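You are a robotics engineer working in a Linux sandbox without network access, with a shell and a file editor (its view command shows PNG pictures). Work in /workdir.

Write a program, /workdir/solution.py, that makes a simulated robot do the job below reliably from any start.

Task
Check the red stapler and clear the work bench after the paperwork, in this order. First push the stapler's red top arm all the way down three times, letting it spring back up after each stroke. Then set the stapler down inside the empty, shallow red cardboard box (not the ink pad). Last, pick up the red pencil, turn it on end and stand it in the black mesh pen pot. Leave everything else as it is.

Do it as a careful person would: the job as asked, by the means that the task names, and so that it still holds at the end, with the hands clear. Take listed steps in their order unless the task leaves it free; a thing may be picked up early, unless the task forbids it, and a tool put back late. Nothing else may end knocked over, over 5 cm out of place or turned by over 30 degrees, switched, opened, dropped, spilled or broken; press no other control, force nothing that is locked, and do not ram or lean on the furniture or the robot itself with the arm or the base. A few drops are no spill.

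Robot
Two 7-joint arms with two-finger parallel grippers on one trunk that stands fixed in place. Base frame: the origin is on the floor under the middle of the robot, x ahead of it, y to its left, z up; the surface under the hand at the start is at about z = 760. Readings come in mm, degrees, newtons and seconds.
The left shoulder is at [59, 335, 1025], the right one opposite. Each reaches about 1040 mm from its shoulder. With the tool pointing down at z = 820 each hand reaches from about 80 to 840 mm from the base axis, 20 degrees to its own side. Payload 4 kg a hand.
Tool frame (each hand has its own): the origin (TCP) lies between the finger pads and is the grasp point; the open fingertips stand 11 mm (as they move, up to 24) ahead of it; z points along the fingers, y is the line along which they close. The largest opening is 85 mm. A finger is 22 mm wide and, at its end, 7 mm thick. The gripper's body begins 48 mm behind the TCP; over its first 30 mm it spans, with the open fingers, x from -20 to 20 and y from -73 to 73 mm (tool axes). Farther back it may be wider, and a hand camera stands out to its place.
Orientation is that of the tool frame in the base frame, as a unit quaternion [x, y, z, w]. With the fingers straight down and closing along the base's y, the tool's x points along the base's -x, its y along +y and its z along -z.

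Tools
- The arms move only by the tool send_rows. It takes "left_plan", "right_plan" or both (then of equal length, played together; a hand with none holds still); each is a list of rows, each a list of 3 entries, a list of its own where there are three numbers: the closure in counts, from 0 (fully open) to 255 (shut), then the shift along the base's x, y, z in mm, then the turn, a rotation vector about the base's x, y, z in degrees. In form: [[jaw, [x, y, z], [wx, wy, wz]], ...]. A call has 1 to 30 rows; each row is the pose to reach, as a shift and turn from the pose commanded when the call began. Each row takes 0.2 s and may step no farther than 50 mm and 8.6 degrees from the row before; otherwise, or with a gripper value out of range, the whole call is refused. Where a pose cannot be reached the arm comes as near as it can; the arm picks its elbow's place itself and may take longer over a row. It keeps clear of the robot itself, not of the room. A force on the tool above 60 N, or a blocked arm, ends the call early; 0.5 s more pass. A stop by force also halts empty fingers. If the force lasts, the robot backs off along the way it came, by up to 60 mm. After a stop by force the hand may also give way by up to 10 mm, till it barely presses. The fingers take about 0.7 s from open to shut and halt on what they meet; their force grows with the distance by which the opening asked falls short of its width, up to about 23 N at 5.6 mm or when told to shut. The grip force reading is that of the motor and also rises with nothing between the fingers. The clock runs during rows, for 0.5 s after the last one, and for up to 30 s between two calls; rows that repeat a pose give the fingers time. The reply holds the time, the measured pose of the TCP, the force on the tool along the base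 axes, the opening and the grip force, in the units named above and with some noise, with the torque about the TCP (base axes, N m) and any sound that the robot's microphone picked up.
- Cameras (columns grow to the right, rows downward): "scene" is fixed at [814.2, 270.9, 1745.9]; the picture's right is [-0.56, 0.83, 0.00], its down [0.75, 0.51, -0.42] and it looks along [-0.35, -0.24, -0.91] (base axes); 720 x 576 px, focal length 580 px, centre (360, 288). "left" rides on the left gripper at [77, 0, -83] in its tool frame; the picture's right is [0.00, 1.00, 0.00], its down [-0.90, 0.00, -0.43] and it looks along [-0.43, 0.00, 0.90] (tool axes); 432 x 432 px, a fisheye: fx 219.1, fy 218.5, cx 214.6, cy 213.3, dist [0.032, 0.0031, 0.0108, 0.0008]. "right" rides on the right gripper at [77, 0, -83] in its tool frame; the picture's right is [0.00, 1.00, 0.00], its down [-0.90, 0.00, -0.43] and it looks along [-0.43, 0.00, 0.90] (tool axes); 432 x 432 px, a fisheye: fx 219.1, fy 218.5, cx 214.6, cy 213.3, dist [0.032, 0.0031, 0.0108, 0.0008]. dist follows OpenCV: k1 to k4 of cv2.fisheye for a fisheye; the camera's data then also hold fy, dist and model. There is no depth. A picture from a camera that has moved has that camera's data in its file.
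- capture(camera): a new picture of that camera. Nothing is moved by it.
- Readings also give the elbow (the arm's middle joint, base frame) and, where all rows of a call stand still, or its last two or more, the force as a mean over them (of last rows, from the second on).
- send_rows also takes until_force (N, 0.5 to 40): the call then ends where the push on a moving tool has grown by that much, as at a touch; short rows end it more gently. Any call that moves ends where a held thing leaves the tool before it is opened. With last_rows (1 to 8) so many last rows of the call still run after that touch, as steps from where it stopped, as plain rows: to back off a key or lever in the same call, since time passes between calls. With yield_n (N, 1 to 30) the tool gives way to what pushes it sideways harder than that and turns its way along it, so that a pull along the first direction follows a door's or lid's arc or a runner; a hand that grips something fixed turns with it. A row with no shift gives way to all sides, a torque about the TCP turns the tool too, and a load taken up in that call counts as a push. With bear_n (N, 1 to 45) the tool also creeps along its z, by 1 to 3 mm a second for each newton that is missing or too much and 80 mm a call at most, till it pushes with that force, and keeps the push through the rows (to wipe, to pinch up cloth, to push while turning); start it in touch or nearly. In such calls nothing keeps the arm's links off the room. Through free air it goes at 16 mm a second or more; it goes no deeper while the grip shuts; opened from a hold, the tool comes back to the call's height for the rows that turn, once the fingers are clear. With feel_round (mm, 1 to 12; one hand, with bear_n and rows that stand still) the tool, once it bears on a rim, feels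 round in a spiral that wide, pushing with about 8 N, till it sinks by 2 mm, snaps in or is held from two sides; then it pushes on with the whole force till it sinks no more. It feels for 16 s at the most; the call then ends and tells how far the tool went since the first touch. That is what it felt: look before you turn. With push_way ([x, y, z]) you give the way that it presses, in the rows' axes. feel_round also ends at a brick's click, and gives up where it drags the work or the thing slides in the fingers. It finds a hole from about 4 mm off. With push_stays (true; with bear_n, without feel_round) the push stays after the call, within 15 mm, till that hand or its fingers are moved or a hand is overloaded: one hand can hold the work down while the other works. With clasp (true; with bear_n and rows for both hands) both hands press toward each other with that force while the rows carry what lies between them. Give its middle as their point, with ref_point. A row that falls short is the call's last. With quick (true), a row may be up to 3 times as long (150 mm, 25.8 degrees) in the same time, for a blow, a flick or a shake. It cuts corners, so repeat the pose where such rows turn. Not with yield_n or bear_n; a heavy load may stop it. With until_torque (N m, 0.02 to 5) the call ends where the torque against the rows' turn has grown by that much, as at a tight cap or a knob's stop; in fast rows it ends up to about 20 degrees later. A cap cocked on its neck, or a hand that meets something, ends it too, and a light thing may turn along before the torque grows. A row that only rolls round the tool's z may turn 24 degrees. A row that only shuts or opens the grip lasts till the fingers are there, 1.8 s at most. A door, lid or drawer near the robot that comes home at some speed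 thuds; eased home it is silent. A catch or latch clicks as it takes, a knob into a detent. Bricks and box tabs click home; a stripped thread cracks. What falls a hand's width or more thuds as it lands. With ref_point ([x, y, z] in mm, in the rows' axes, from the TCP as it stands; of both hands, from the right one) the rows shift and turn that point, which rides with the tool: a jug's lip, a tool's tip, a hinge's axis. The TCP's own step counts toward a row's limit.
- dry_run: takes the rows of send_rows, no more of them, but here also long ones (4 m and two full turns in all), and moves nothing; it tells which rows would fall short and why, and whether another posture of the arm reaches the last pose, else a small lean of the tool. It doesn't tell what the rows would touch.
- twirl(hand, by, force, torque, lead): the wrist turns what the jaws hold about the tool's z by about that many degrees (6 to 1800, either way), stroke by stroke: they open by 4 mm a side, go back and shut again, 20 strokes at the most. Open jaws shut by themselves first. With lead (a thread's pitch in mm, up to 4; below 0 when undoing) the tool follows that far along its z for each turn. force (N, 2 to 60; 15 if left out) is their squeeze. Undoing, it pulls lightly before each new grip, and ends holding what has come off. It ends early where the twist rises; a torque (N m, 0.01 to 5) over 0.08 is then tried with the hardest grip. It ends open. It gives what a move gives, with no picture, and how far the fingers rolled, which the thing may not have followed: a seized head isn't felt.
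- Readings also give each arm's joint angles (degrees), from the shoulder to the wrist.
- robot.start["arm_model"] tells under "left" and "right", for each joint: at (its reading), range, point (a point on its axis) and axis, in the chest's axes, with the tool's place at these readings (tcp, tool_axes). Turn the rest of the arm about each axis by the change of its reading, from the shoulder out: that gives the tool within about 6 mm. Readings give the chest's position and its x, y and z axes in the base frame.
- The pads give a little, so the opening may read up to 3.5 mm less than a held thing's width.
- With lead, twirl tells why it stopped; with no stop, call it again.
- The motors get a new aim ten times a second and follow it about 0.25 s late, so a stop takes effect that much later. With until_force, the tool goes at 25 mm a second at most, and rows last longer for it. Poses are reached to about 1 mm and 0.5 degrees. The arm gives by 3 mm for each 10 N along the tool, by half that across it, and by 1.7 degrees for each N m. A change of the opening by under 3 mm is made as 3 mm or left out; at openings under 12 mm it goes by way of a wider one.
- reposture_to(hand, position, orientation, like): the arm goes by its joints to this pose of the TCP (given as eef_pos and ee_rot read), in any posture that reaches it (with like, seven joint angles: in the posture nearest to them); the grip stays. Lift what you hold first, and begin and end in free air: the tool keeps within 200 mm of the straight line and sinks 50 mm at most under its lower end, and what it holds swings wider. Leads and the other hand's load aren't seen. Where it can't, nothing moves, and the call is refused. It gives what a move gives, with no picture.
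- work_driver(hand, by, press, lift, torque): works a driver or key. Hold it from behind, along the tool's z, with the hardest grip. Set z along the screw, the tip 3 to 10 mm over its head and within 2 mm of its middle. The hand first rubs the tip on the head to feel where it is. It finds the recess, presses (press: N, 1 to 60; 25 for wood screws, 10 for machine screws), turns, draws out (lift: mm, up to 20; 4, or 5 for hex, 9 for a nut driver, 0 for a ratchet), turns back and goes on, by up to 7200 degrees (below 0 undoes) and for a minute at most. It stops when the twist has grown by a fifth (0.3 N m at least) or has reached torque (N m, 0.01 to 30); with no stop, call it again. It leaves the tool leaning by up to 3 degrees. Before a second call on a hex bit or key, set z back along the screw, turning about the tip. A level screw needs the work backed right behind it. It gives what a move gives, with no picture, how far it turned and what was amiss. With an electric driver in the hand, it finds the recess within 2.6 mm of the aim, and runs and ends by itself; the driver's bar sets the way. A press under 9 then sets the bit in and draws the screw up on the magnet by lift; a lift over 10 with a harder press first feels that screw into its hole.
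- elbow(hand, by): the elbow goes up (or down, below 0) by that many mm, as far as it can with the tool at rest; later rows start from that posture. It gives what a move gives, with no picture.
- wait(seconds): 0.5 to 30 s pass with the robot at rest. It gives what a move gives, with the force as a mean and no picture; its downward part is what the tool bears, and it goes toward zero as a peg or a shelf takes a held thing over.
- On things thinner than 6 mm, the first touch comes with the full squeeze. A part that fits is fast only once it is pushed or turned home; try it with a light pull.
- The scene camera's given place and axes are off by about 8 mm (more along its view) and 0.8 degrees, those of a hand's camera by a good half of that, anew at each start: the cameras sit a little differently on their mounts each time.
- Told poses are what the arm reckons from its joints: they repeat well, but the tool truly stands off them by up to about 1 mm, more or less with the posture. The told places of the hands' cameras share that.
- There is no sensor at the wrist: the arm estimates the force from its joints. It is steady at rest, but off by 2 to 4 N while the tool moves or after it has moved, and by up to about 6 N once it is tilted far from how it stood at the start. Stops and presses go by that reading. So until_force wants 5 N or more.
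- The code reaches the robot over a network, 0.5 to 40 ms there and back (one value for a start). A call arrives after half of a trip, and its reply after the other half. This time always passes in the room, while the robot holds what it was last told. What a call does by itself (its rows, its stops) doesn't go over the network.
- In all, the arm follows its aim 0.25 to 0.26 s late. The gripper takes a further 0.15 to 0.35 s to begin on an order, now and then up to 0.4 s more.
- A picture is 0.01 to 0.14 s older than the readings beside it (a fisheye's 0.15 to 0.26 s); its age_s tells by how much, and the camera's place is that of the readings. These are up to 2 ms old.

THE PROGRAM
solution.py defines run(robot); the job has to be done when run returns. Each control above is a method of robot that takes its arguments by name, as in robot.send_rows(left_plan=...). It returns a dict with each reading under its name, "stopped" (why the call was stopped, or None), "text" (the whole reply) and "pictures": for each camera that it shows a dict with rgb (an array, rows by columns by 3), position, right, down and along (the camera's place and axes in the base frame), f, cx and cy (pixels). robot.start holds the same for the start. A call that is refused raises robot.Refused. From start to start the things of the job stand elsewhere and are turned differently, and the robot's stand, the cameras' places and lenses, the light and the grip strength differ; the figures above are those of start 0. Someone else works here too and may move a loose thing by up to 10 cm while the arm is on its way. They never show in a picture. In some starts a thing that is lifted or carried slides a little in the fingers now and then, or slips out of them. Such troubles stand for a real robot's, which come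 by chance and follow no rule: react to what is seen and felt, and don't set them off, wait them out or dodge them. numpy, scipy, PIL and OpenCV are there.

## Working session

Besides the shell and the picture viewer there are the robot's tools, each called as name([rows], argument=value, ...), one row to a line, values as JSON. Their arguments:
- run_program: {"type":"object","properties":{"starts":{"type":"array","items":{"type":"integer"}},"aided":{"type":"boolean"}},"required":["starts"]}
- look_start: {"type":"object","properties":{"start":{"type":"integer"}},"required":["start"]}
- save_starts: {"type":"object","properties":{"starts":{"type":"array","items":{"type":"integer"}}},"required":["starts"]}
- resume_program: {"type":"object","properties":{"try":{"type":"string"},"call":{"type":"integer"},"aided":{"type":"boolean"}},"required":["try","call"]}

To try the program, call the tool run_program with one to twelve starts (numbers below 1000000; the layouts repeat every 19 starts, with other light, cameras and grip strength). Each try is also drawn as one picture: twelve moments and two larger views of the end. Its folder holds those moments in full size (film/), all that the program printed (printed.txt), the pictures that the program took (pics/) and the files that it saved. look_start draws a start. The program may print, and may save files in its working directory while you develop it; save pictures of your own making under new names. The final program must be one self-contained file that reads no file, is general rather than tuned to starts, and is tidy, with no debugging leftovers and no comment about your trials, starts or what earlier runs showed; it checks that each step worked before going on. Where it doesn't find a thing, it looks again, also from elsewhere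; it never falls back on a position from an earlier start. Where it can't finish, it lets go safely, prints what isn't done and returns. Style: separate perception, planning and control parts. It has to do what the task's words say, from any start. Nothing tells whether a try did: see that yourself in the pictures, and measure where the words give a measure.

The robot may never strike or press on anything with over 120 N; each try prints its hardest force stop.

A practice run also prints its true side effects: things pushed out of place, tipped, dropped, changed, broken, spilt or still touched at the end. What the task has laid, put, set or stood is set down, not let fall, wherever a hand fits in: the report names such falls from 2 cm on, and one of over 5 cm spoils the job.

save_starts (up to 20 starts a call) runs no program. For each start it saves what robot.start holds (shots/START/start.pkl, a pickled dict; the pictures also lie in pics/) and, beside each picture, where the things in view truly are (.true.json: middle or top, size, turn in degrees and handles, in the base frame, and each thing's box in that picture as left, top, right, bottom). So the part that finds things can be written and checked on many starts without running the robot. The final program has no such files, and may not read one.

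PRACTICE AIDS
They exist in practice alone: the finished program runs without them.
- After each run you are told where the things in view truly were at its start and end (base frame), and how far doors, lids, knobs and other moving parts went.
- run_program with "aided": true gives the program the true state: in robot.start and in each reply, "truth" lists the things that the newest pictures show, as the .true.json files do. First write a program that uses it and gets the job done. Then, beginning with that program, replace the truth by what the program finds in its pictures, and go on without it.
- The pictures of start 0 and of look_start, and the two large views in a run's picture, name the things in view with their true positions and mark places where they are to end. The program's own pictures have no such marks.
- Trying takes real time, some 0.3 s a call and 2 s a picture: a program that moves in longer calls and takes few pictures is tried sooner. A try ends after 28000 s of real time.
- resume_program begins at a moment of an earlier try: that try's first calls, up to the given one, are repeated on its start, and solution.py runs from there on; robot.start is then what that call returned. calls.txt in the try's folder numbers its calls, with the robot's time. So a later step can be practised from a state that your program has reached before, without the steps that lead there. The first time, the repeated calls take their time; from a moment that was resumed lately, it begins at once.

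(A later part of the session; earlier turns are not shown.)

```bash
cd /workdir && cat parts/d_ctrl.py parts/e_job.py; cat dev/wrap.py
```

```text
# ======================================================================================
# Control
# ======================================================================================

class Setback(Exception):
    """Something did not go as meant."""


def require(result, trouble):
    if not result:
        raise Setback(trouble)
    return result


class Arms:
    """Drives the hands and keeps the newest readings."""

    WIDEST = 85.0

    def __init__(self, robot):
        self.robot = robot
        self.reply = robot.start
        self.jaws = {hand: self.WIDEST for hand in HANDS}
        self.yaws = {hand: 0.0 for hand in HANDS}
        self.grips = dict(self.jaws)
        self.trails = {hand: [] for hand in HANDS}

    def frame(self, hand):
        return Frame(np.array(self.reply[hand + "_eef_pos"], float),
                     Rotation.from_quat(self.reply[hand + "_ee_rot"]).as_matrix())

    def pose(self, hand):
        """The yaw counts on through whole turns."""
        frame = self.frame(hand)
        self.yaws[hand] += wrap(bearing(frame.axes[:, 1]) + 90 - self.yaws[hand])
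        return pose_of(frame.position, self.yaws[hand], tilt_for(frame.axes[2]))

    def height(self, hand):
        return self.reply[hand + "_eef_pos"][2]

    def joints(self, hand):
        return np.radians(self.reply[hand + "_joint angles"])

    def opening(self, hand):
        return self.reply[hand + "_opening"]

    def upward_force(self, hand):
        return self.reply[hand + "_wrist_force"][2]

    def holds(self, hand):
        return self.jaws[hand] == 0 and self.opening(hand) > 3

    def keeps_grip(self, hand):
        return abs(self.opening(hand) - self.grips[hand]) < 1.2

    def accept_grip(self, hand):
        """From here on the fingers should stay as they stand now."""
        self.grips[hand] = self.opening(hand)

    def send(self, hand, shifts, turns, **options):
        """Gives whether the move ended at a touch that was asked for."""
        closure = round(255 * (1 - self.jaws[hand] / self.WIDEST))
        rows = [[closure, shift.tolist(), turn.tolist()] for shift, turn in zip(shifts, turns)]
        try:
            self.reply = self.robot.send_rows(**{hand + "_plan": rows}, **options)
        except self.robot.Refused as refusal:
            raise Setback(f"a move was refused: {refusal}") from refusal
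        stopped = self.reply["stopped"]
        if stopped and "as was asked" not in stopped:
            self.reply = self.robot.wait(seconds=0.5)
            raise Setback(stopped)
        return bool(stopped)

    def calls(self, hand, route, step, turn, rows):
        """A route cut into calls of so many rows at most. It ends at rest."""
        poses = [self.pose(hand)]
        for goal in route:
            if np.abs(goal - poses[-1]).max() > 0.1:
                poses += list(np.linspace(poses[-1], goal, 1 + row_count(goal - poses[-1], step, turn))[1:])
        poses = np.array(poses[1:] + 2 * poses[-1:])
        return np.array_split(poses, int(np.ceil(len(poses) / rows)))

    def play(self, hand, poses):
        frame = self.frame(hand)
        turns = Rotation.from_matrix(tool_axes(poses[:, 3], poses[:, 4]) @ frame.axes.T)
        self.trails[hand].append(self.pose(hand))
        self.send(hand, poses[:, :3] - frame.position, turns.as_rotvec(degrees=True))
        self.trails[hand] += list(poses[:-1])
        require(np.abs(self.pose(hand) - poses[-1]).max() < 10, f"the {hand} arm fell short")

    def drive(self, hand, route, step=40.0, turn=8.0):
        for poses in self.calls(hand, route, step, turn, 20):
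            self.play(hand, poses)

    def carry(self, hand, route):
        """Drive in short calls, so that a thing which sinks in the fingers is not dragged far.
        Gives whether the fingers kept their grip to the end."""
        for poses in self.calls(hand, route, 16.0, 7.0, 2):
            if not self.keeps_grip(hand):
                break
            self.play(hand, poses)
        return self.keeps_grip(hand)

    def shift(self, hand, by, rest=0, **options):
        """Move the commanded pose by a vector, whatever the tool bears on."""
        count = int(max(1, np.ceil(np.linalg.norm(by) / 15)))
        shifts = np.outer(np.minimum(np.arange(1, count + rest + 1) / count, 1), by)
        return self.send(hand, shifts, np.zeros_like(shifts), **options)

    def feel_down(self, hand, lowest, force=6.0):
        """Sink slowly to a height. Gives whether the tool touched something on the way."""
        return self.shift(hand, (lowest - self.height(hand)) * UP, until_force=force)

    def set_jaws(self, hand, opening):
        self.jaws[hand] = min(opening, self.WIDEST)
        self.trails[hand] = []
        self.shift(hand, np.zeros(3), rest=1)
        self.accept_grip(hand)

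    def push_home(self, hand, least_travel, most_force=50.0):
        """Push down step by step till the tool sinks no more, then let go. Gives the travel."""
        top, asked, step = self.height(hand), 0.0, 14.0
        while asked < 40 and self.upward_force(hand) < most_force:
            before = self.height(hand)
            self.shift(hand, -step * UP, rest=2)
            asked, step = asked + step, 4.0
            if before - self.height(hand) < 0.6 and top - self.height(hand) > least_travel:
                break
        travel = top - self.height(hand)
        self.shift(hand, (asked + 10) * UP)
        return travel

    def retrace(self, hand):
        """Go back along the poses driven since the jaws were set last, while they keep their grip."""
        self.carry(hand, self.trails[hand][::-1])

    def swing(self, hand, pose, joints):
        """Go to a pose by the joints, ending in the posture nearest to those given."""
        orientation = Rotation.from_matrix(tool_axes(pose[3], pose[4])).as_quat()
        try:
            self.reply = self.robot.reposture_to(hand=hand, position=pose[:3].tolist(),
                                                 orientation=orientation.tolist(), like=np.degrees(joints).tolist())
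        except self.robot.Refused as refusal:
            raise Setback(f"a change of posture was refused: {refusal}") from refusal
        require(not self.reply["stopped"], self.reply["stopped"])


# ======================================================================================
# The job
# ======================================================================================

class Job:
    """Each step starts with the hands parked and raises a Setback where a check fails."""

    TRIES = 15
    STROKES = 3
    LEAST_STROKE, MOST_STROKE = 11.0, 22.0

    def __init__(self, robot):
        self.arms = Arms(robot)
        self.eyes = Eyes(robot, self.arms)
        self.planner = Planner(robot.start, self.arms, self.eyes.things)
        self.strokes = 0
        self.pencil_taken = False

    def run(self):
        steps = [("calibrate the cameras", self.calibrate_cameras),
                 ("press the stapler three times", self.press_stapler),
                 ("set the stapler in the box", self.box_stapler),
                 ("stand the pencil in the pot", self.pot_pencil)]
        while steps and self.attempt(*steps[0]):
            steps.pop(0)
        undone = [name for name, _ in steps]
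        if not self.attempt("clear the hands", self.clear_hands):
            undone.append("clear the hands")
        print("Not done: " + "; ".join(undone) + "." if undone else "The job is done.")

    def attempt(self, name, step):
        for _ in range(self.TRIES):
            try:
                self.clear_hands()
                step()
                return True
            except Setback as setback:
                print(f"Trying to {name}: {setback}.")
        return False

    # ---- Moving out of the way

    def clear_hands(self):
        """Put back what is held and park both hands."""
        for hand in sorted(HANDS, key=lambda hand: (self.arms.holds(hand), -self.arms.height(hand))):
            if self.arms.holds(hand):
                self.arms.retrace(hand)
                self.arms.feel_down(hand, BENCH_Z + 15)
                self.let_go(hand)
            self.park(hand)

    def let_go(self, hand):
        self.arms.set_jaws(hand, self.arms.opening(hand) + 22)

    def park(self, hand):
        goal = park_pose(hand)
        if self.arms.height(hand) < TRAVEL_Z - 15:
            self.arms.shift(hand, (TRAVEL_Z - self.arms.height(hand)) * UP)
        if self.arms.jaws[hand] < Arms.WIDEST:
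            self.arms.set_jaws(hand, Arms.WIDEST)
        if max(pose_gap(self.arms.pose(hand), goal)) > 5:
            plan = self.planner.reach(hand, goal)
            if plan:
                self.arms.drive(hand, plan.move)
            else:
                self.arms.shift(hand, np.clip(goal - self.arms.pose(hand), -110, 110)[:3] * (1, 0, 1), rest=2)
        twisted = np.abs(self.arms.joints(hand) - PARK_JOINTS).max() > np.radians(25)
        if twisted or max(pose_gap(self.arms.pose(hand), goal)) > 10:
            self.arms.swing(hand, goal, PARK_JOINTS)

    # ---- Looking

    def look_around(self, hand):
        views = []
        for lookout in lookouts(hand):
            plan = self.planner.reach(hand, lookout)
            if plan:
                self.arms.drive(hand, plan.move)
                views.append(self.eyes.view(hand))
        self.park(hand)
        return views

    def calibrate_cameras(self):
        known = []
        for hand in HANDS:
            views = self.look_around(hand)
            require(len(views) > 1, f"the {hand} hand cannot get to its lookouts")
            require(self.eyes.calibrate(hand, views), f"the {hand} camera sees too few marks on the bench")
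            known += views
        self.eyes.calibrate("scene", [self.eyes.view("scene")], known)

    def locate(self, *needed):
        """Find the things anew; for those that are needed the hands look round too. Gives the overview."""
        overview = self.eyes.view("scene")
        missing = [kind for kind in self.eyes.scan([overview], THINGS) if kind in needed]
        if missing:
            missing = self.eyes.scan([view for hand in HANDS for view in self.look_around(hand)], missing)
        require(not missing, "cannot find the " + " and the ".join(kind.NAME for kind in missing))
        return overview

    def approach(self, kind, plan_for, hands=HANDS):
        """Bring a hand over a thing, till a plan made from a close look starts where the hand is."""
        trouble = f"the {kind.NAME} is out of reach"
        plan = require(plan_for(hands), trouble)
        for _ in range(4):
            self.arms.drive(plan.hand, plan.look)
            require(self.eyes.find_near(kind, self.eyes.view(plan.hand)), f"the {kind.NAME} is not under the hand")
            plan = require(plan_for([plan.hand]), trouble)
            if max(pose_gap(self.arms.pose(plan.hand), plan.look[-1])) < 14:
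                return plan
        raise Setback(f"the {kind.NAME} does not stay in one place")

    def confirm(self, kind, hand, distance):
        require(self.eyes.unmoved(kind, self.eyes.view(hand), distance), f"the {kind.NAME} is not where it was")

    # ---- Pressing the stapler

    def press_stapler(self):
        self.locate(Stapler, Pot)
        plan = self.approach(Stapler, self.planner.press)
        self.arms.set_jaws(plan.hand, 0)
        self.touch_stapler(plan)
        while self.strokes < self.STROKES:
            self.confirm(Stapler, plan.hand, 7)
            travel = self.arms.push_home(plan.hand, self.LEAST_STROKE)
            require(self.LEAST_STROKE < travel < self.MOST_STROKE, "the push was no full stroke of the stapler's arm")
            self.strokes += 1
            self.touch_stapler(plan)

    def touch_stapler(self, plan):
        """Feel that the arm stands at its full height."""
        top = plan.touch[-1][2]
        self.arms.drive(plan.hand, plan.ready)
        touched = self.arms.feel_down(plan.hand, top - 14, force=5.0)
        require(touched and abs(self.arms.height(plan.hand) - top) < 6, "the stapler's arm is not under the fingers")

    # ---- Boxing the stapler

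    def box_stapler(self):
        overview = self.locate(Stapler, Box, Pot)
        overview.hide(self.eyes.things[Stapler].place(Stapler.BODY))
        spots = bare_spots(overview, relay_spots(self.eyes.things), 180, 100)
        relay = self.planner.relay(spots, self.box_floor())
        if relay:
            hand, spot = relay
            self.move_stapler([hand], spot, lambda view: spot)
            self.clear_hands()
            self.locate(Stapler, Box)
        hand = self.move_stapler(HANDS, self.box_floor(), self.box_floor)
        if not self.shows_stapler_boxed(self.eyes.view(hand)):
            self.park(hand)
            require(self.shows_stapler_boxed(self.eyes.view("scene")), "the stapler is not seen wholly in the box")

    def shows_stapler_boxed(self, view):
        stapler = self.eyes.follow(Stapler, view)
        view.hide(self.eyes.things[Stapler].place(Stapler.BODY))
        box = self.eyes.follow(Box, view)
        return stapler and box and Box.contains(box, stapler)

    def box_floor(self, view=None):
        """Where the stapler is to stand, by the view if one is given."""
        if view:
            require(self.eyes.follow(Box, view) or self.eyes.find_near(Box, view, least=0.35),
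                    "the box is not under the hand")
        return Frame.level([*self.eyes.things[Box].position[:2], BENCH_Z + Box.FLOOR], self.eyes.things[Box].yaw)

    def move_stapler(self, hands, goal, goal_in):
        """Set the stapler on a goal, which goal_in finds again in a view. Gives the hand, which
        ends over the stapler."""
        hand, held = self.pick_stapler(hands, goal)
        for _ in range(7):
            plan = require(self.planner.carry_stapler(hand, held, goal), "there is no way for the stapler")
            aimed = max(pose_gap(self.arms.pose(hand), plan.carry[-1])) < 10
            arrived = self.arms.carry(hand, plan.carry)
            touched = aimed and arrived and self.arms.feel_down(hand, plan.place[-1][2] - 18)
            view, held = self.view_held_stapler(hand, held)
            if arrived:
                goal = goal_in(view)
            stapler = self.arms.frame(hand).carrying(held)
            if touched and abs(stapler.position[2] - goal.position[2]) < 9 and stapler.near(goal, 6, 5):
                self.let_go(hand)
                self.arms.shift(hand, 115 * UP, rest=2)
                self.eyes.things[Stapler] = Frame.level([*stapler.position[:2], goal.position[2]], stapler.yaw)
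                return hand
        raise Setback("the stapler does not come to stand on its goal")

    def pick_stapler(self, hands, goal):
        """Gives the hand and the stapler's frame in it."""
        plan = self.approach(Stapler, lambda hands: self.planner.move_stapler(hands, goal), hands)
        hand, grip = plan.hand, plan.grip[-1]
        self.arms.set_jaws(hand, STAPLER_JAWS)
        self.arms.drive(hand, plan.ready)
        require(not self.arms.feel_down(hand, grip[2], force=8.0), "the fingers met something beside the stapler")
        self.confirm(Stapler, hand, 7)
        self.arms.set_jaws(hand, 0)
        require(32 < self.arms.opening(hand) < 42, "the fingers do not have the stapler's width between them")
        self.arms.shift(hand, STAPLER_LIFT * UP, rest=2)
        return hand, self.view_held_stapler(hand, Frame.of_pose(grip).holding(self.eyes.things[Stapler]))[1]

    def view_held_stapler(self, hand, held):
        """A view with the stapler masked out, and the stapler's frame in the hand."""
        require(self.arms.opening(hand) > 32, "the stapler slipped out")
        view, tool = self.eyes.view(hand), self.arms.frame(hand)
        stapler = Stapler.fit_held(view, tool.carrying(held))
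        require(stapler.score > Stapler.SURE, "the stapler does not sit right in the fingers")
        require(stapler.local(tool.position)[2] < 45, "the stapler has slid down in the fingers")
        self.arms.accept_grip(hand)
        view.hide(stapler.place(Stapler.BODY))
        return view, tool.holding(stapler)

    # ---- Potting the pencil

    def pot_pencil(self):
        self.locate(Pot)
        view, pot = self.look_into_pot()
        if self.pencil_taken and Pencil.standing_in(view, pot) > Pencil.SURE:
            return
        gap = wrap(Pot.pens_bearing(view, pot) + 90, 180)    # of the two, the one away from the robot
        self.bring_pencil_within_reach(gap)
        plan = self.pick_pencil(lambda hands: self.planner.move_pencil(hands, gap))
        hand = plan.hand
        held = Frame.of_pose(plan.grip[-1]).holding(self.eyes.things[Pencil]).moved((0, 0, 0, 90, 0, 0))
        plan = require(self.planner.carry_pencil(hand, held, gap), "there is no way for the pencil")
        self.arms.drive(hand, plan.carry, step=25, turn=6)
        watch = self.planner.watch_pot(other_hand(hand))
        if watch:
            self.arms.drive(watch.hand, watch.look)
        camera = watch.hand if watch else hand
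        for turn in (0, 0, 35, -35, 180):
            held = self.aim_pencil(hand, held, gap + turn, camera)
            if self.lower_pencil(hand, held, camera):
                break
        else:
            raise Setback("the pencil does not get down to the pot's floor")

        self.let_go(hand)
        self.arms.shift(hand, -90 * self.arms.frame(hand).axes[:, 2], rest=2)
        self.clear_hands()
        require(Pencil.standing_in(*self.look_into_pot()) > Pencil.SURE, "the pencil is not seen in the pot")

    def look_into_pot(self):
        """A view from straight above, and the pot in it."""
        plan = require(self.planner.view_pot(), "the pen pot is out of reach")
        self.arms.drive(plan.hand, plan.look)
        view = self.eyes.view(plan.hand)
        self.park(plan.hand)
        return view, self.find_pot(view)

    def find_pot(self, view):
        return require(self.eyes.follow(Pot, view) or self.eyes.find_near(Pot, view, least=0.6),
                       "the pen pot is not in view")

    def bring_pencil_within_reach(self, gap):
        spots = bare_spots(self.locate(Pencil), relay_spots(self.eyes.things), 220, 80)
        direct = self.planner.move_pencil(HANDS, gap)
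        if direct and direct.cost < 6 or not self.planner.fetch_pencil(HANDS, spots):
            return
        plan = self.pick_pencil(lambda hands: self.planner.fetch_pencil(hands, spots))
        self.arms.drive(plan.hand, plan.carry, step=25, turn=6)
        self.arms.feel_down(plan.hand, plan.place[-1][2])
        self.let_go(plan.hand)
        self.clear_hands()
        self.locate(Pencil)

    def pick_pencil(self, plan_for):
        """Gives the plan by which it was picked."""
        plan = self.approach(Pencil, plan_for)
        hand, grip = plan.hand, plan.grip[-1]
        self.arms.set_jaws(hand, PENCIL_JAWS)
        self.arms.drive(hand, plan.ready)
        touched = self.arms.feel_down(hand, grip[2] - 12, force=5.0)
        require(touched and abs(self.arms.height(hand) - grip[2]) < 5, "the fingers do not get down beside the pencil")
        self.arms.shift(hand, 1.5 * UP)
        self.confirm(Pencil, hand, 10)
        self.arms.set_jaws(hand, 0)
        require(3 < self.arms.opening(hand) < 11, "the fingers do not have the pencil's width between them")
        self.pencil_taken = True
        self.arms.shift(hand, PENCIL_LIFT * UP)
        require(self.arms.holds(hand), "the pencil slipped out")
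        return plan

    def aim_pencil(self, hand, held, gap, camera):
        """Bring its foot over the gap in the pot. Gives its frame in the hand."""
        require(self.arms.holds(hand), "the pencil slipped out")
        view, tool = self.eyes.view(camera), self.arms.frame(hand)
        self.find_pot(view)
        if camera != hand:
            seen = Pencil.fit(view, tool.carrying(held), reach=20.0)
            held = tool.holding(seen) if seen.score > Pencil.SURE else held
        plan = require(self.planner.insert_pencil(hand, held, gap), "the pen pot is out of reach")
        self.arms.drive(hand, plan.carry, step=20, turn=5)
        return held

    def lower_pencil(self, hand, held, camera):
        """Gives whether its foot came to stand on the pot's floor; if not, it is raised again."""
        def foot():
            return self.arms.frame(hand).place(pencil_foot(held)[0]) - Pot.FLOOR * UP

        top = self.arms.height(hand)
        floor = top - (foot()[2] - BENCH_Z)
        for height in (60, -25):
            touched = self.arms.feel_down(hand, floor + height, force=5.0)
            require(self.arms.holds(hand), "the pencil slipped out")
            pot = self.find_pot(self.eyes.view(camera))
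            inside = np.hypot(*(foot() - pot.position)[:2]) < Pot.RADIUS - 4
            if inside and touched and self.arms.height(hand) < floor + 18:
                return True
            if touched or not inside:
                break
        self.arms.shift(hand, (top - self.arms.height(hand)) * UP, rest=2)
        return False


def run(robot):
    Job(robot).run()


import builtins, inspect, pickle
np.set_printoptions(suppress=True, precision=1, linewidth=200)
_notes = open('notes.txt', 'w')
def note(*a): builtins.print(*a, file=_notes, flush=True)
def print(*a): builtins.print(*a); note('PRINT', *a)
_NAMES = {Stapler: 'stapler', Box: 'red card box', Pencil: 'pencil', Pot: 'pen pot'}
def _where(): return '/'.join([f.function for f in inspect.stack(0) if isinstance(f.frame.f_locals.get('self'), Job)][::-1][2:])
class _Proxy:
    def __init__(s, r): s.r = r; s.start = r.start; s.Refused = r.Refused; s.log = []; s.last = r.start; s.truth = []; s.n = 0; s.job = None
    def capture(s, camera):
        r = s.r.capture(camera=camera); s.n += 1; s.truth = r.get('truth', [])
        s.log.append((_where(), camera, r, {k: v for k, v in s.last.items() if k not in ('pictures', 'truth', 'text')}, s.job.eyes.corrections.get(camera), dict((k.NAME, (f.position, f.axes)) for k, f in s.job.eyes.things.items())))
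        note('#%d pic %d %s %s' % (s.n, len(s.log) - 1, camera, _where())); return r
    def _done(s, h, r, what):
        s.last = r; s.n += 1
        note('#%d %.1f %s %s %s F%s op %.1f q%s %s %s [%s]' % (s.n, r['time'], h[0], what, np.array(r[h + '_eef_pos']), np.array(r[h + '_wrist_force']), r[h + '_opening'], np.array(r[h + '_joint angles']).round().astype(int), (r['stopped'] or '')[:90], r.get('heard', ''), _where().split('/')[-1])); return r
    def send_rows(s, **k):
        h = 'left' if 'left_plan' in k else 'right'
        return s._done(h, s.r.send_rows(**k), '%d%s' % (len(k[h + '_plan']), 'g' if 'until_force' in k else ''))
    def wait(s, **k): return s._done('left', s.r.wait(**k), 'wait')
    def reposture_to(s, **k): return s._done(k['hand'], s.r.reposture_to(**k), 'swing')
def _err(K, f):
    if f is None: return 'none'
    n = _NAMES[K]; out = '%s %.2f at %s yaw %.0f' % (n, f.score, f.position, f.yaw)
    for t in _P.truth:
        if t['name'] == n and ('centre' in t or K is Pot):
            c = np.array(t.get('centre') or t['top']); y = t.get('yaw', 0) + (180 if K is Stapler else 90 if K is Box else 0)
            d = f.position - c + (6.5 * heading(y) if K is Pencil else 16 * UP if K is Stapler else 0)
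            return out + ' ERR %s' % np.array([d @ heading(y), d @ heading(y + 90), d[2] if K in (Stapler, Pencil) else 0, 0 if K is Pot else wrap(f.yaw - y, 180 if K is Box else 360)]) + (' tilt %s' % t['tilt'] if t.get('tilt') else '')
    return out
def _patch(cls, name, show, classmethod_=False):
    f = getattr(cls, name)
    if classmethod_:
        def g(*a, **k):
            r = f(*a, **k); show(r, *a); return r
        setattr(cls, name, staticmethod(g))
    else:
        def g(self, *a, **k):
            r = f(self, *a, **k); show(r, self, *a); return r
        setattr(cls, name, g)
_patch(Eyes, 'keep', lambda r, s, K, f: note('     keep' if r else '     REJECT', K.NAME if f is None else '', _err(K, f)))
_patch(Eyes, 'unmoved', lambda r, s, K, v, d: note('     unmoved', r, _err(K, K.fit(v, s.things[K])), 'was', s.things[K].position))
_patch(Eyes, 'calibrate', lambda r, s, c, *a: note('     calibrate', c, r, s.corrections.get(c)))
_patch(Stapler, 'fit_held', lambda r, v, g: note('     held', _err(Stapler, r), 'moved', g.local(r.position), 'pitch %.1f' % np.degrees(np.arcsin(r.axes[2, 0]))), True)
_patch(Pencil, 'standing_in', lambda r, *a: note('     standing_in %.2f' % r), True)
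_patch(Pot, 'pens_bearing', lambda r, *a: note('     pens %.0f' % r), True)
_patch(Planner, 'choose', lambda r, *a: None if 'relay' in [f.function for f in inspect.stack(0)] else note('     plan', inspect.stack(0)[2].function, r and '%s %.1f' % (r.hand, r.cost)))
_fit = Pencil.fit
def _pfit(v, g, *a, **k):
    r = _fit(v, g, *a, **k)
    if abs(g.axes[2, 0]) > .5: note('     side', _err(Pencil, r), 'moved', g.local(r.position), 'x', g.axes.T @ r.axes[:, 0] * 57)
    return r
Pencil.fit = staticmethod(_pfit)
def run(robot):
    global _P
    _P = _Proxy(robot); _P.job = Job(_P)
    try: _P.job.run()
    finally: pickle.dump(_P.log, open('log.pkl', 'wb'))
```

run_program(starts=[18,19,20,21,22,24,27,31,32,35], aided=false)

```text
start 18: the program ran to its end; ended at 366 s after 213 calls; force stops 0; side effects: none; picture: runs/012_start18/film.png
truly, at the start (base frame, mm): stapler arm middle [695.0, -42.0, 801.0], turned to -0.0 degrees (shut 0.0, open 9.0); stapler middle [695.0, -40.0, 776.0], turned -94.0 degrees; red box top [570.0, 154.0, 764.0], turned 57.0 degrees; pencil middle [562.0, -322.0, 764.0], turned 22.0 degrees; pen pot top [820.0, 100.0, 764.0], turned -90.0 degrees; red card box middle [570.0, 154.0, 773.0], turned 57.0 degrees; new paperback middle [808.0, -258.0, 782.0], turned -97.0 degrees; paperback book middle [805.0, -260.0, 768.0], turned -84.0 degrees; recipe card middle [795.0, -90.0, 761.0], turned -86.0 degrees; right bench drawer middle [689.0, -265.0, 645.0], slid to 0.0 (shut 0.0, open 320.0)
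truly, at the end (base frame, mm): stapler arm middle [572.0, 152.0, 805.0], turned to -0.0 degrees (shut 0.0, open 9.0); stapler middle [571.0, 153.0, 780.0], turned -32.0 degrees; pencil middle [856.0, 101.0, 850.0], turned 17.0 degrees; pen pot top [824.0, 100.0, 764.0], turned -88.0 degrees; red card box middle [570.0, 154.0, 773.0], turned 58.0 degrees
truly, parts that move: stapler arm turns from 0 (shut) to 9 (open) degrees: -0 at the start, -0 to 9 on the way, -0 at the end; right bench drawer slides from 0 (shut) to 320 (open) mm: 0 at the start, 0 to 0 on the way, 0 at the end; left bench drawer slides from 0 (shut) to 320 (open) mm: 0 at the start, 0 to 0 on the way, 0 at the end; iron heat dial turns from 0 (shut) to 270 (open) degrees: 0 at the start, 0 to 0 on the way, 0 at the end; disc player play key slides from 0 (shut) to 2 (open) mm: -0 at the start, -0 to -0 on the way, -0 at the end; disc player skip key slides from 0 (shut) to 2 (open) mm: -0 at the start, -0 to -0 on the way, -0 at the end; disc player open catch slides from 0 (shut) to 6 (open) mm: -0 at the start, -0 to -0 on the way, -0 at the end
Trying to press the stapler three times: the stapler is not where it was.
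Trying to press the stapler three times: the stapler is not where it was.
Trying to press the stapler three times: the stapler is not where it was.
Trying to press the stapler three times: the stapler is not where it was.
Trying to press the stapler three times: the stapler is not where it was.
Trying to press the stapler three times: the stapler is not where it was.
Trying to press the stapler three times: the stapler is not where it was.
Trying to press the stapler three times: the stapler's arm is not under the fingers.
The job is done.

start 19: the program ran to its end; ended at 311 s after 184 calls; force stops 0; side effects: none; picture: runs/012_start19/film.png
truly, at the start (base frame, mm): stapler arm middle [536.0, -260.0, 801.0], turned to -0.0 degrees (shut 0.0, open 9.0); stapler middle [537.0, -259.0, 776.0], turned -152.0 degrees; red box top [606.0, 310.0, 764.0], turned -45.0 degrees; pencil middle [572.0, -4.0, 764.0], turned 126.0 degrees; pen pot top [820.0, 150.0, 764.0], turned -90.0 degrees; red card box middle [606.0, 310.0, 773.0], turned -45.0 degrees; pen middle [808.0, 146.0, 825.0], turned -100.0 degrees; pen middle [825.0, 142.0, 824.0], turned -104.0 degrees; pen pot middle [820.0, 150.0, 809.0], turned -90.0 degrees; new paperback middle [808.0, -208.0, 782.0], turned -97.0 degrees; paperback book middle [805.0, -210.0, 768.0], turned -84.0 degrees; recipe card middle [795.0, -40.0, 761.0], turned -86.0 degrees; cassette middle [795.0, -380.0, 764.0], turned -100.0 degrees
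truly, at the end (base frame, mm): stapler arm middle [604.0, 309.0, 805.0], turned to -0.0 degrees (shut 0.0, open 9.0); stapler middle [605.0, 310.0, 780.0], turned -136.0 degrees; pencil middle [854.0, 152.0, 850.0], turned -165.0 degrees; pen pot top [822.0, 150.0, 764.0], turned -89.0 degrees; red card box middle [606.0, 310.0, 773.0], turned -45.0 degrees
truly, parts that move: stapler arm turns from 0 (shut) to 9 (open) degrees: -0 at the start, -0 to 9 on the way, -0 at the end; left bench drawer slides from 0 (shut) to 320 (open) mm: 0 at the start, 0 to 0 on the way, 0 at the end; right bench drawer slides from 0 (shut) to 320 (open) mm: 0 at the start, 0 to 0 on the way, 0 at the end; disc player play key slides from 0 (shut) to 2 (open) mm: -0 at the start, -0 to -0 on the way, -0 at the end; disc player skip key slides from 0 (shut) to 2 (open) mm: -0 at the start, -0 to -0 on the way, -0 at the end; disc player open catch slides from 0 (shut) to 6 (open) mm: -0 at the start, -0 to -0 on the way, -0 at the end; iron heat dial turns from 0 (shut) to 270 (open) degrees: 0 at the start, 0 to 0 on the way, 0 at the end
Trying to set the stapler in the box: the fingers met something beside the stapler.
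The job is done.

start 20: the program ran to its end; ended at 268 s after 164 calls; force stops 0; side effects: none; picture: runs/012_start20/film.png
truly, at the start (base frame, mm): stapler arm middle [698.0, -232.0, 801.0], turned to -0.0 degrees (shut 0.0, open 9.0); stapler middle [698.0, -231.0, 776.0], turned -72.0 degrees; red box top [670.0, 298.0, 764.0], turned 16.0 degrees; pencil middle [613.0, -71.0, 764.0], turned -150.0 degrees; pen pot top [870.0, 150.0, 764.0], turned -90.0 degrees; red card box middle [670.0, 298.0, 773.0], turned 16.0 degrees; pen middle [858.0, 146.0, 825.0], turned -100.0 degrees
truly, at the end (base frame, mm): stapler arm middle [671.0, 296.0, 805.0], turned to -0.0 degrees (shut 0.0, open 9.0); stapler middle [670.0, 298.0, 780.0], turned -74.0 degrees; pencil middle [901.0, 145.0, 850.0], turned -12.0 degrees; pen pot top [870.0, 150.0, 764.0], turned -90.0 degrees; red card box middle [670.0, 298.0, 773.0], turned 16.0 degrees
truly, parts that move: stapler arm turns from 0 (shut) to 9 (open) degrees: -0 at the start, -0 to 9 on the way, -0 at the end; left bench drawer slides from 0 (shut) to 320 (open) mm: 0 at the start, 0 to 0 on the way, 0 at the end; right bench drawer slides from 0 (shut) to 320 (open) mm: 0 at the start, 0 to 0 on the way, 0 at the end; disc player play key slides from 0 (shut) to 2 (open) mm: -0 at the start, -0 to -0 on the way, -0 at the end; disc player skip key slides from 0 (shut) to 2 (open) mm: -0 at the start, -0 to -0 on the way, -0 at the end; disc player open catch slides from 0 (shut) to 6 (open) mm: -0 at the start, -0 to -0 on the way, -0 at the end
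The job is done.

start 21: the program ran to its end; ended at 571 s after 324 calls; force stops 0; side effects: none; picture: runs/012_start21/film.png
truly, at the start (base frame, mm): stapler arm middle [639.0, -136.0, 801.0], turned to -0.0 degrees (shut 0.0, open 9.0); stapler middle [638.0, -137.0, 776.0], turned 65.0 degrees; red box top [555.0, 212.0, 764.0], turned -89.0 degrees; pencil middle [533.0, -184.0, 764.0], turned 63.0 degrees; pen pot top [820.0, 200.0, 764.0], turned -90.0 degrees; red card box middle [555.0, 212.0, 773.0], turned -89.0 degrees
truly, at the end (base frame, mm): stapler arm middle [557.0, 212.0, 805.0], turned to -0.0 degrees (shut 0.0, open 9.0); stapler middle [556.0, 212.0, 780.0], turned 1.0 degrees; pencil middle [533.0, -184.0, 764.0], turned 63.0 degrees; pen pot top [820.0, 200.0, 764.0], turned -90.0 degrees; red card box middle [555.0, 212.0, 773.0], turned -89.0 degrees
truly, parts that move: stapler arm turns from 0 (shut) to 9 (open) degrees: -0 at the start, -0 to 9 on the way, -0 at the end; left bench drawer slides from 0 (shut) to 320 (open) mm: 0 at the start, 0 to 0 on the way, 0 at the end; right bench drawer slides from 0 (shut) to 320 (open) mm: 0 at the start, 0 to 0 on the way, 0 at the end; disc player play key slides from 0 (shut) to 2 (open) mm: -0 at the start, -0 to -0 on the way, -0 at the end; disc player skip key slides from 0 (shut) to 2 (open) mm: -0 at the start, -0 to -0 on the way, -0 at the end; disc player open catch slides from 0 (shut) to 6 (open) mm: -0 at the start, -0 to -0 on the way, -0 at the end
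Trying to stand the pencil in the pot: the pencil is not where it was.
Trying to stand the pencil in the pot: the pencil is not where it was.
Trying to stand the pencil in the pot: the pencil is not where it was.
Trying to stand the pencil in the pot: the pencil is not where it was.
Trying to stand the pencil in the pot: the pencil is not where it was.
Trying to stand the pencil in the pot: the pencil is not where it was.
Trying to stand the pencil in the pot: the pencil is not where it was.
Trying to stand the pencil in the pot: the pencil is not where it was.
Trying to stand the pencil in the pot: the pencil is not where it was.
Trying to stand the pencil in the pot: the pencil is not where it was.
Trying to stand the pencil in the pot: the pencil is not where it was.
Trying to stand the pencil in the pot: the pencil is not where it was.
Trying to stand the pencil in the pot: the pencil is not where it was.
Trying to stand the pencil in the pot: the pencil is not where it was.
Trying to stand the pencil in the pot: the pencil is not where it was.
Not done: stand the pencil in the pot.

start 22: the program ran to its end; ended at 213 s after 132 calls; force stops 0; side effects: none; picture: runs/012_start22/film.png
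truly, at the start (base frame, mm): stapler arm middle [630.0, 15.0, 801.0], turned to -0.0 degrees (shut 0.0, open 9.0); stapler middle [631.0, 16.0, 776.0], turned -143.0 degrees; red box top [579.0, 244.0, 764.0], turned -5.0 degrees; pencil middle [596.0, -266.0, 764.0], turned -47.0 degrees; pen pot top [870.0, 150.0, 764.0], turned -90.0 degrees; red card box middle [579.0, 244.0, 773.0], turned -5.0 degrees; new paperback middle [858.0, -208.0, 782.0], turned -97.0 degrees; paperback book middle [855.0, -210.0, 768.0], turned -84.0 degrees; recipe card middle [845.0, -40.0, 761.0], turned -86.0 degrees; right bench drawer middle [739.0, -215.0, 645.0], slid to 0.0 (shut 0.0, open 320.0)
truly, at the end (base frame, mm): stapler arm middle [580.0, 244.0, 805.0], turned to -0.0 degrees (shut 0.0, open 9.0); stapler middle [580.0, 245.0, 780.0], turned -94.0 degrees; pencil middle [902.0, 155.0, 850.0], turned -166.0 degrees; pen pot top [871.0, 150.0, 764.0], turned -90.0 degrees; red card box middle [579.0, 244.0, 773.0], turned -5.0 degrees
truly, parts that move: stapler arm turns from 0 (shut) to 9 (open) degrees: -0 at the start, -0 to 9 on the way, -0 at the end; right bench drawer slides from 0 (shut) to 320 (open) mm: 0 at the start, 0 to 0 on the way, 0 at the end; left bench drawer slides from 0 (shut) to 320 (open) mm: 0 at the start, 0 to 0 on the way, 0 at the end; disc player play key slides from 0 (shut) to 2 (open) mm: -0 at the start, -0 to -0 on the way, -0 at the end; disc player skip key slides from 0 (shut) to 2 (open) mm: -0 at the start, -0 to -0 on the way, -0 at the end; disc player open catch slides from 0 (shut) to 6 (open) mm: -0 at the start, -0 to -0 on the way, -0 at the end; iron heat dial turns from 0 (shut) to 270 (open) degrees: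 0 at the start, 0 to 0 on the way, 0 at the end
The job is done.

start 24: the program ran to its end; ended at 218 s after 129 calls; force stops 0; side effects: none; picture: runs/012_start24/film.png
truly, at the start (base frame, mm): stapler arm middle [707.0, 45.0, 801.0], turned to -0.0 degrees (shut 0.0, open 9.0); stapler middle [706.0, 45.0, 776.0], turned -1.0 degrees; red box top [626.0, 283.0, 764.0], turned 161.0 degrees; pencil middle [582.0, -67.0, 764.0], turned 116.0 degrees; pen pot top [870.0, 150.0, 764.0], turned -90.0 degrees; red card box middle [626.0, 283.0, 773.0], turned 161.0 degrees; new paperback middle [858.0, -208.0, 782.0], turned -97.0 degrees; paperback book middle [855.0, -210.0, 768.0], turned -84.0 degrees; recipe card middle [845.0, -40.0, 761.0], turned -86.0 degrees; right bench drawer middle [739.0, -215.0, 645.0], slid to 0.0 (shut 0.0, open 320.0)
truly, at the end (base frame, mm): stapler arm middle [627.0, 284.0, 805.0], turned to -0.0 degrees (shut 0.0, open 9.0); stapler middle [627.0, 282.0, 780.0], turned 71.0 degrees; pencil middle [903.0, 153.0, 850.0], turned 14.0 degrees; pen pot top [871.0, 150.0, 764.0], turned -89.0 degrees; red card box middle [626.0, 283.0, 773.0], turned 161.0 degrees
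truly, parts that move: stapler arm turns from 0 (shut) to 9 (open) degrees: -0 at the start, -0 to 9 on the way, -0 at the end; right bench drawer slides from 0 (shut) to 320 (open) mm: 0 at the start, 0 to 0 on the way, 0 at the end; left bench drawer slides from 0 (shut) to 320 (open) mm: 0 at the start, 0 to 0 on the way, 0 at the end; disc player play key slides from 0 (shut) to 2 (open) mm: -0 at the start, -0 to -0 on the way, -0 at the end; disc player skip key slides from 0 (shut) to 2 (open) mm: -0 at the start, -0 to -0 on the way, -0 at the end; disc player open catch slides from 0 (shut) to 6 (open) mm: -0 at the start, -0 to -0 on the way, -0 at the end
The job is done.

start 27: the program ran to its end; ended at 254 s after 151 calls; force stops 0; side effects: none; picture: runs/012_start27/film.png
truly, at the start (base frame, mm): stapler arm middle [608.0, -129.0, 801.0], turned to -0.0 degrees (shut 0.0, open 9.0); stapler middle [607.0, -128.0, 776.0], turned -39.0 degrees; red box top [614.0, 234.0, 764.0], turned -15.0 degrees; pencil middle [711.0, -249.0, 764.0], turned 101.0 degrees; pen pot top [820.0, 150.0, 764.0], turned -90.0 degrees; red card box middle [614.0, 234.0, 773.0], turned -15.0 degrees
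truly, at the end (base frame, mm): stapler arm middle [614.0, 235.0, 805.0], turned to -0.0 degrees (shut 0.0, open 9.0); stapler middle [613.0, 233.0, 780.0], turned 75.0 degrees; red box top [614.0, 234.0, 764.0], turned -15.0 degrees; pencil middle [854.0, 154.0, 850.0], turned -165.0 degrees; pen pot top [823.0, 150.0, 764.0], turned -89.0 degrees; red card box middle [614.0, 234.0, 773.0], turned -15.0 degrees
truly, parts that move: stapler arm turns from 0 (shut) to 9 (open) degrees: -0 at the start, -0 to 9 on the way, -0 at the end; left bench drawer slides from 0 (shut) to 320 (open) mm: 0 at the start, 0 to 0 on the way, 0 at the end; right bench drawer slides from 0 (shut) to 320 (open) mm: 0 at the start, 0 to 0 on the way, 0 at the end; disc player play key slides from 0 (shut) to 2 (open) mm: -0 at the start, -0 to -0 on the way, -0 at the end; disc player skip key slides from 0 (shut) to 2 (open) mm: -0 at the start, -0 to -0 on the way, -0 at the end; disc player open catch slides from 0 (shut) to 6 (open) mm: -0 at the start, -0 to -0 on the way, -0 at the end
Trying to stand the pencil in the pot: stopped in row 15 (right hand): the held thing left the tool; the commanded pose is now the measured one.
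The job is done.

start 31: the program ran to its end; ended at 266 s after 159 calls; force stops 0; side effects: none; picture: runs/012_start31/film.png
truly, at the start (base frame, mm): stapler arm middle [598.0, -335.0, 801.0], turned to -0.0 degrees (shut 0.0, open 9.0); stapler middle [598.0, -336.0, 776.0], turned 68.0 degrees; red box top [542.0, 79.0, 764.0], turned -7.0 degrees; pencil middle [588.0, -178.0, 764.0], turned -10.0 degrees; pen pot top [820.0, 100.0, 764.0], turned -90.0 degrees; red card box middle [542.0, 79.0, 773.0], turned -7.0 degrees; pen middle [808.0, 96.0, 825.0], turned -100.0 degrees; pen middle [825.0, 92.0, 824.0], turned -104.0 degrees; pen pot middle [820.0, 100.0, 809.0], turned -90.0 degrees; cassette middle [795.0, -430.0, 764.0], turned -100.0 degrees; cassette middle [790.0, -560.0, 764.0], turned -82.0 degrees; new paperback middle [808.0, -258.0, 782.0], turned -97.0 degrees; recipe card middle [795.0, -90.0, 761.0], turned -86.0 degrees; paperback book middle [805.0, -260.0, 768.0], turned -84.0 degrees; left bench drawer middle [689.0, 345.0, 645.0], slid to 0.0 (shut 0.0, open 320.0)
truly, at the end (base frame, mm): stapler arm middle [542.0, 80.0, 805.0], turned to -0.0 degrees (shut 0.0, open 9.0); stapler middle [542.0, 79.0, 780.0], turned 83.0 degrees; pencil middle [854.0, 102.0, 849.0], turned -170.0 degrees; pen pot top [822.0, 100.0, 764.0], turned -89.0 degrees
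truly, parts that move: stapler arm turns from 0 (shut) to 9 (open) degrees: -0 at the start, -0 to 9 on the way, -0 at the end; left bench drawer slides from 0 (shut) to 320 (open) mm: 0 at the start, 0 to 0 on the way, 0 at the end; iron heat dial turns from 0 (shut) to 270 (open) degrees: 0 at the start, 0 to 0 on the way, 0 at the end; right bench drawer slides from 0 (shut) to 320 (open) mm: 0 at the start, 0 to 0 on the way, 0 at the end; disc player play key slides from 0 (shut) to 2 (open) mm: -0 at the start, -0 to -0 on the way, -0 at the end; disc player skip key slides from 0 (shut) to 2 (open) mm: -0 at the start, -0 to -0 on the way, -0 at the end; disc player open catch slides from 0 (shut) to 6 (open) mm: -0 at the start, -0 to -0 on the way, -0 at the end
Trying to press the stapler three times: the stapler's arm is not under the fingers.
Trying to stand the pencil in the pot: stopped in row 13 (right hand): the held thing left the tool; the commanded pose is now the measured one.
The job is done.

start 32: the program ran to its end; ended at 260 s after 165 calls; force stops 0; side effects: none; picture: runs/012_start32/film.png
truly, at the start (base frame, mm): stapler arm middle [574.0, -371.0, 801.0], turned to -0.0 degrees (shut 0.0, open 9.0); stapler middle [575.0, -370.0, 776.0], turned -160.0 degrees; red box top [636.0, 72.0, 764.0], turned -98.0 degrees; pencil middle [508.0, 42.0, 764.0], turned -84.0 degrees; pen pot top [820.0, 100.0, 764.0], turned -90.0 degrees; red card box middle [636.0, 72.0, 773.0], turned -98.0 degrees; pen middle [808.0, 96.0, 825.0], turned -100.0 degrees; pen middle [825.0, 92.0, 824.0], turned -104.0 degrees; pen pot middle [820.0, 100.0, 809.0], turned -90.0 degrees; new paperback middle [808.0, -258.0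, 782.0], turned -97.0 degrees; paperback book middle [805.0, -260.0, 768.0], turned -84.0 degrees; right bench drawer middle [689.0, -265.0, 645.0], slid to 0.0 (shut 0.0, open 320.0); recipe card middle [795.0, -90.0, 761.0], turned -86.0 degrees; cassette middle [795.0, -430.0, 764.0], turned -100.0 degrees
truly, at the end (base frame, mm): stapler arm middle [635.0, 72.0, 805.0], turned to -0.0 degrees (shut 0.0, open 9.0); stapler middle [636.0, 72.0, 780.0], turned 172.0 degrees; pencil middle [831.0, 118.0, 838.0], turned 102.0 degrees
truly, parts that move: stapler arm turns from 0 (shut) to 9 (open) degrees: -0 at the start, -0 to 9 on the way, -0 at the end; right bench drawer slides from 0 (shut) to 320 (open) mm: 0 at the start, 0 to 0 on the way, 0 at the end; left bench drawer slides from 0 (shut) to 320 (open) mm: 0 at the start, 0 to 0 on the way, 0 at the end; iron heat dial turns from 0 (shut) to 270 (open) degrees: 0 at the start, 0 to 0 on the way, 0 at the end; disc player play key slides from 0 (shut) to 2 (open) mm: -0 at the start, -0 to -0 on the way, -0 at the end; disc player skip key slides from 0 (shut) to 2 (open) mm: -0 at the start, -0 to -0 on the way, -0 at the end; disc player open catch slides from 0 (shut) to 6 (open) mm: -0 at the start, -0 to -0 on the way, -0 at the end; disc player lid turns from 0 (shut) to 100 (open) degrees: 0.1 at the start, 0.1 to 0.1 on the way, 0.1 at the end
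Trying to set the stapler in the box: the stapler has slid down in the fingers.
Trying to set the stapler in the box: the stapler has slid down in the fingers.
The job is done.

start 35: the program ran to its end; ended at 219 s after 130 calls; force stops 0; side effects: none; picture: runs/012_start35/film.png
truly, at the start (base frame, mm): stapler arm middle [665.0, 124.0, 801.0], turned to -0.0 degrees (shut 0.0, open 9.0); stapler middle [666.0, 125.0, 776.0], turned -136.0 degrees; red box top [601.0, 295.0, 764.0], turned 178.0 degrees; pencil middle [704.0, -212.0, 764.0], turned 94.0 degrees; pen pot top [820.0, 150.0, 764.0], turned -90.0 degrees; red card box middle [601.0, 295.0, 773.0], turned 178.0 degrees; new paperback middle [808.0, -208.0, 782.0], turned -97.0 degrees; paperback book middle [805.0, -210.0, 768.0], turned -84.0 degrees; recipe card middle [795.0, -40.0, 761.0], turned -86.0 degrees; right bench drawer middle [689.0, -215.0, 645.0], slid to 0.0 (shut 0.0, open 320.0); cassette middle [795.0, -380.0, 764.0], turned -100.0 degrees
truly, at the end (base frame, mm): stapler arm middle [602.0, 293.0, 805.0], turned to -0.0 degrees (shut 0.0, open 9.0); stapler middle [602.0, 295.0, 780.0], turned -92.0 degrees; pencil middle [852.0, 156.0, 850.0], turned -171.0 degrees; pen pot top [821.0, 150.0, 764.0], turned -90.0 degrees; red card box middle [601.0, 295.0, 773.0], turned 178.0 degrees
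truly, parts that move: stapler arm turns from 0 (shut) to 9 (open) degrees: -0 at the start, -0 to 9 on the way, -0 at the end; right bench drawer slides from 0 (shut) to 320 (open) mm: 0 at the start, 0 to 0 on the way, 0 at the end; left bench drawer slides from 0 (shut) to 320 (open) mm: 0 at the start, 0 to 0 on the way, 0 at the end; disc player play key slides from 0 (shut) to 2 (open) mm: -0 at the start, -0 to -0 on the way, -0 at the end; disc player skip key slides from 0 (shut) to 2 (open) mm: -0 at the start, -0 to -0 on the way, -0 at the end; disc player open catch slides from 0 (shut) to 6 (open) mm: -0 at the start, -0 to -0 on the way, -0 at the end; disc player lid turns from 0 (shut) to 100 (open) degrees: 0.1 at the start, 0.1 to 0.1 on the way, 0.1 at the end
The job is done.
```

View /workdir/runs/012_start21/film.png

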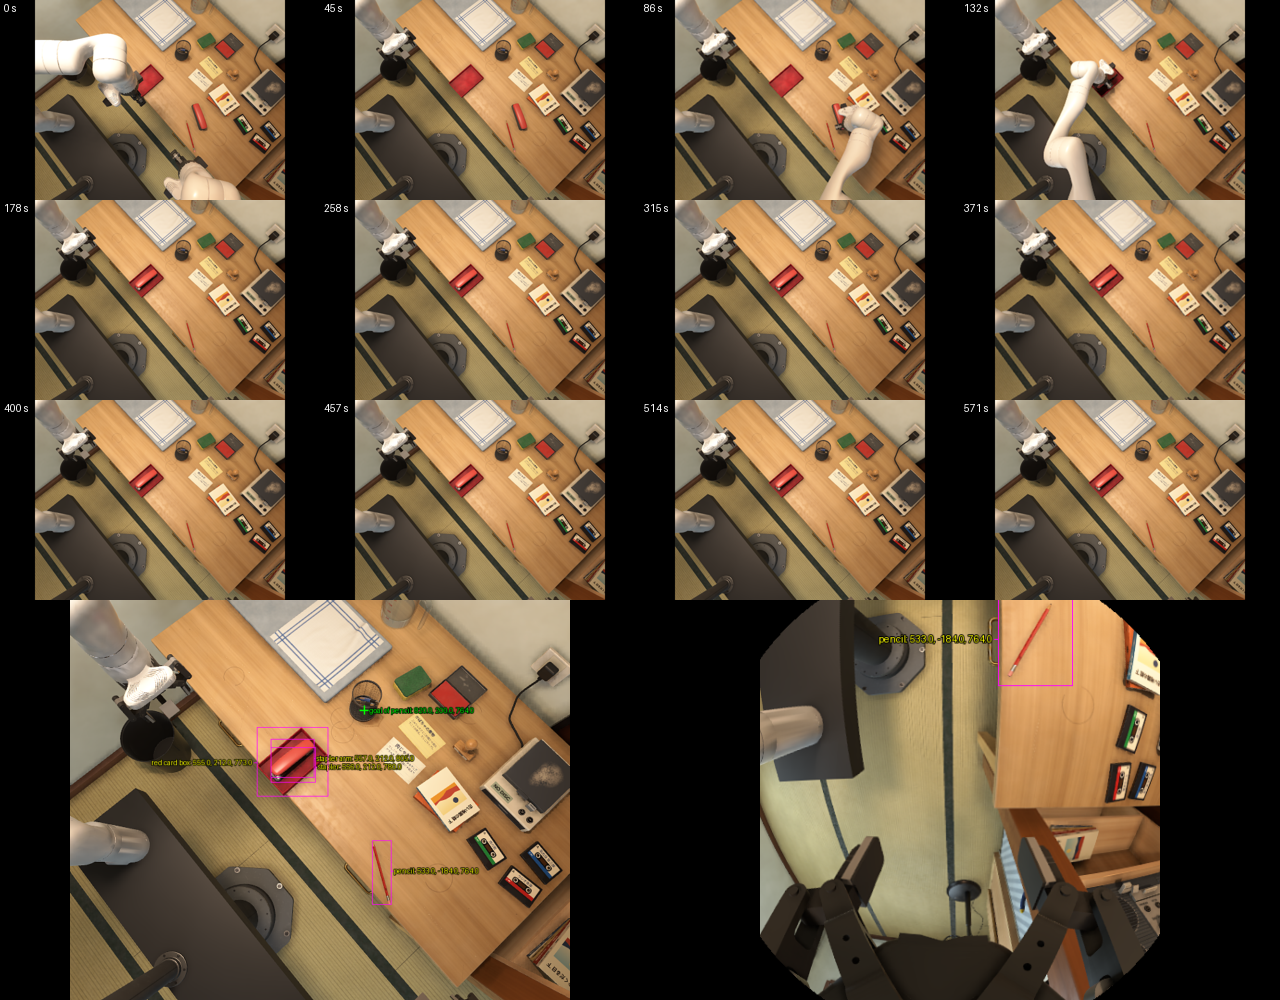

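```bash
cd /workdir && ls runs/012_start21 runs/012_start21/pics | head -120; sed -n 100,150p runs/012_start21/calls.txt; ls dev
```

```text
runs/012_start21:
calls.txt
film
film.png
pics
printed.txt
solution.py

runs/012_start21/pics:
000_left.json
000_left.png
000_right.json
000_right.png
000_scene.json
000_scene.png
007_left.json
007_left.png
009_left.json
009_left.png
012_left.json
012_left.png
019_right.json
019_right.png
021_right.json
021_right.png
024_right.json
024_right.png
029_scene.json
029_scene.png
030_scene.json
030_scene.png
032_right.json
032_right.png
037_right.json
037_right.png
050_right.json
050_right.png
064_right.json
064_right.png
081_scene.json
081_scene.png
083_right.json
083_right.png
088_right.json
088_right.png
092_right.json
092_right.png
108_right.json
108_right.png
112_right.json
112_right.png
116_right.json
116_right.png
121_scene.json
121_scene.png
123_left.json
123_left.png
126_scene.json
126_scene.png
128_right.json
128_right.png
134_right.json
134_right.png
139_scene.json
139_scene.png
141_left.json
141_left.png
143_scene.json
143_scene.png
145_right.json
145_right.png
151_right.json
151_right.png
155_scene.json
155_scene.png
157_left.json
157_left.png
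159_scene.json
159_scene.png
161_right.json
161_right.png
167_right.json
167_right.png
172_scene.json
172_scene.png
174_left.json
174_left.png
176_scene.json
176_scene.png
178_right.json
178_right.png
184_right.json
184_right.png
188_scene.json
188_scene.png
190_left.json
190_left.png
192_scene.json
192_scene.png
194_right.json
194_right.png
199_right.json
199_right.png
204_scene.json
204_scene.png
206_left.json
206_left.png
208_scene.json
208_scene.png
210_right.json
210_right.png
215_right.json
215_right.png
220_scene.json
220_scene.png
222_left.json
222_left.png
224_scene.json
224_scene.png
226_right.json
100 146.2 s send_rows
101 146.2 s capture
102 149.7 s send_rows
103 149.7 s capture
104 154.6 s send_rows
105 154.6 s capture
106 156.9 s send_rows
107 158.2 s send_rows
108 162.0 s send_rows
109 162.7 s send_rows
110 162.8 s capture
111 165.5 s send_rows
112 167.3 s send_rows
113 170.1 s send_rows
114 170.1 s capture
115 174.4 s send_rows
116 174.5 s capture
117 177.9 s send_rows
118 178.0 s capture
119 183.1 s send_rows
120 183.2 s capture
121 185.4 s send_rows
122 186.8 s send_rows
123 190.5 s send_rows
124 191.2 s send_rows
125 191.2 s capture
126 194.0 s send_rows
127 195.6 s send_rows
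128 198.4 s send_rows
129 198.4 s capture
130 202.9 s send_rows
131 202.9 s capture
132 206.3 s send_rows
133 206.4 s capture
134 211.4 s send_rows
135 211.4 s capture
136 213.9 s send_rows
137 215.2 s send_rows
138 219.0 s send_rows
139 219.7 s send_rows
140 219.7 s capture
141 222.5 s send_rows
142 224.2 s send_rows
143 227.0 s send_rows
144 229.0 s reposture_to
145 229.1 s capture
146 233.5 s send_rows
147 233.5 s capture
148 236.9 s send_rows
149 236.9 s capture
150 241.8 s send_rows
P.py
build.sh
cal.pkl
cal7.pkl
col.py
e1.py
e2.py
e3.py
e4.py
ed1.py
ed2.py
ed3.py
ed4.py
ed5.py
fitshape.py
kin.py
lib.py
logs.py
m.png
m0.png
m12.png
m18.png
m6.png
mkresume.py
mont.py
n.sh
parts_old
res.py
sub.py
t10.py
t11.py
t12.py
t13.py
t14.py
t15.py
t16.py
t17.py
t18.py
t2.py
t20.py
t21.py
t22.py
t23.py
t24.py
t25.py
t26.py
t3.py
t4.py
t5.py
t6.py
t7.py
t8.py
t9.py
tab.py
tbare.py
tbare2.py
tcal.py
tfind.py
tfind2.py
tp0.txt
tp1.txt
tp2.txt
tpen.py
tpen2.py
tplan.py
tst.py
why.py
wrap.py
z_pencil.png
z_pot.png
z_stapler.png
zoom.py
```

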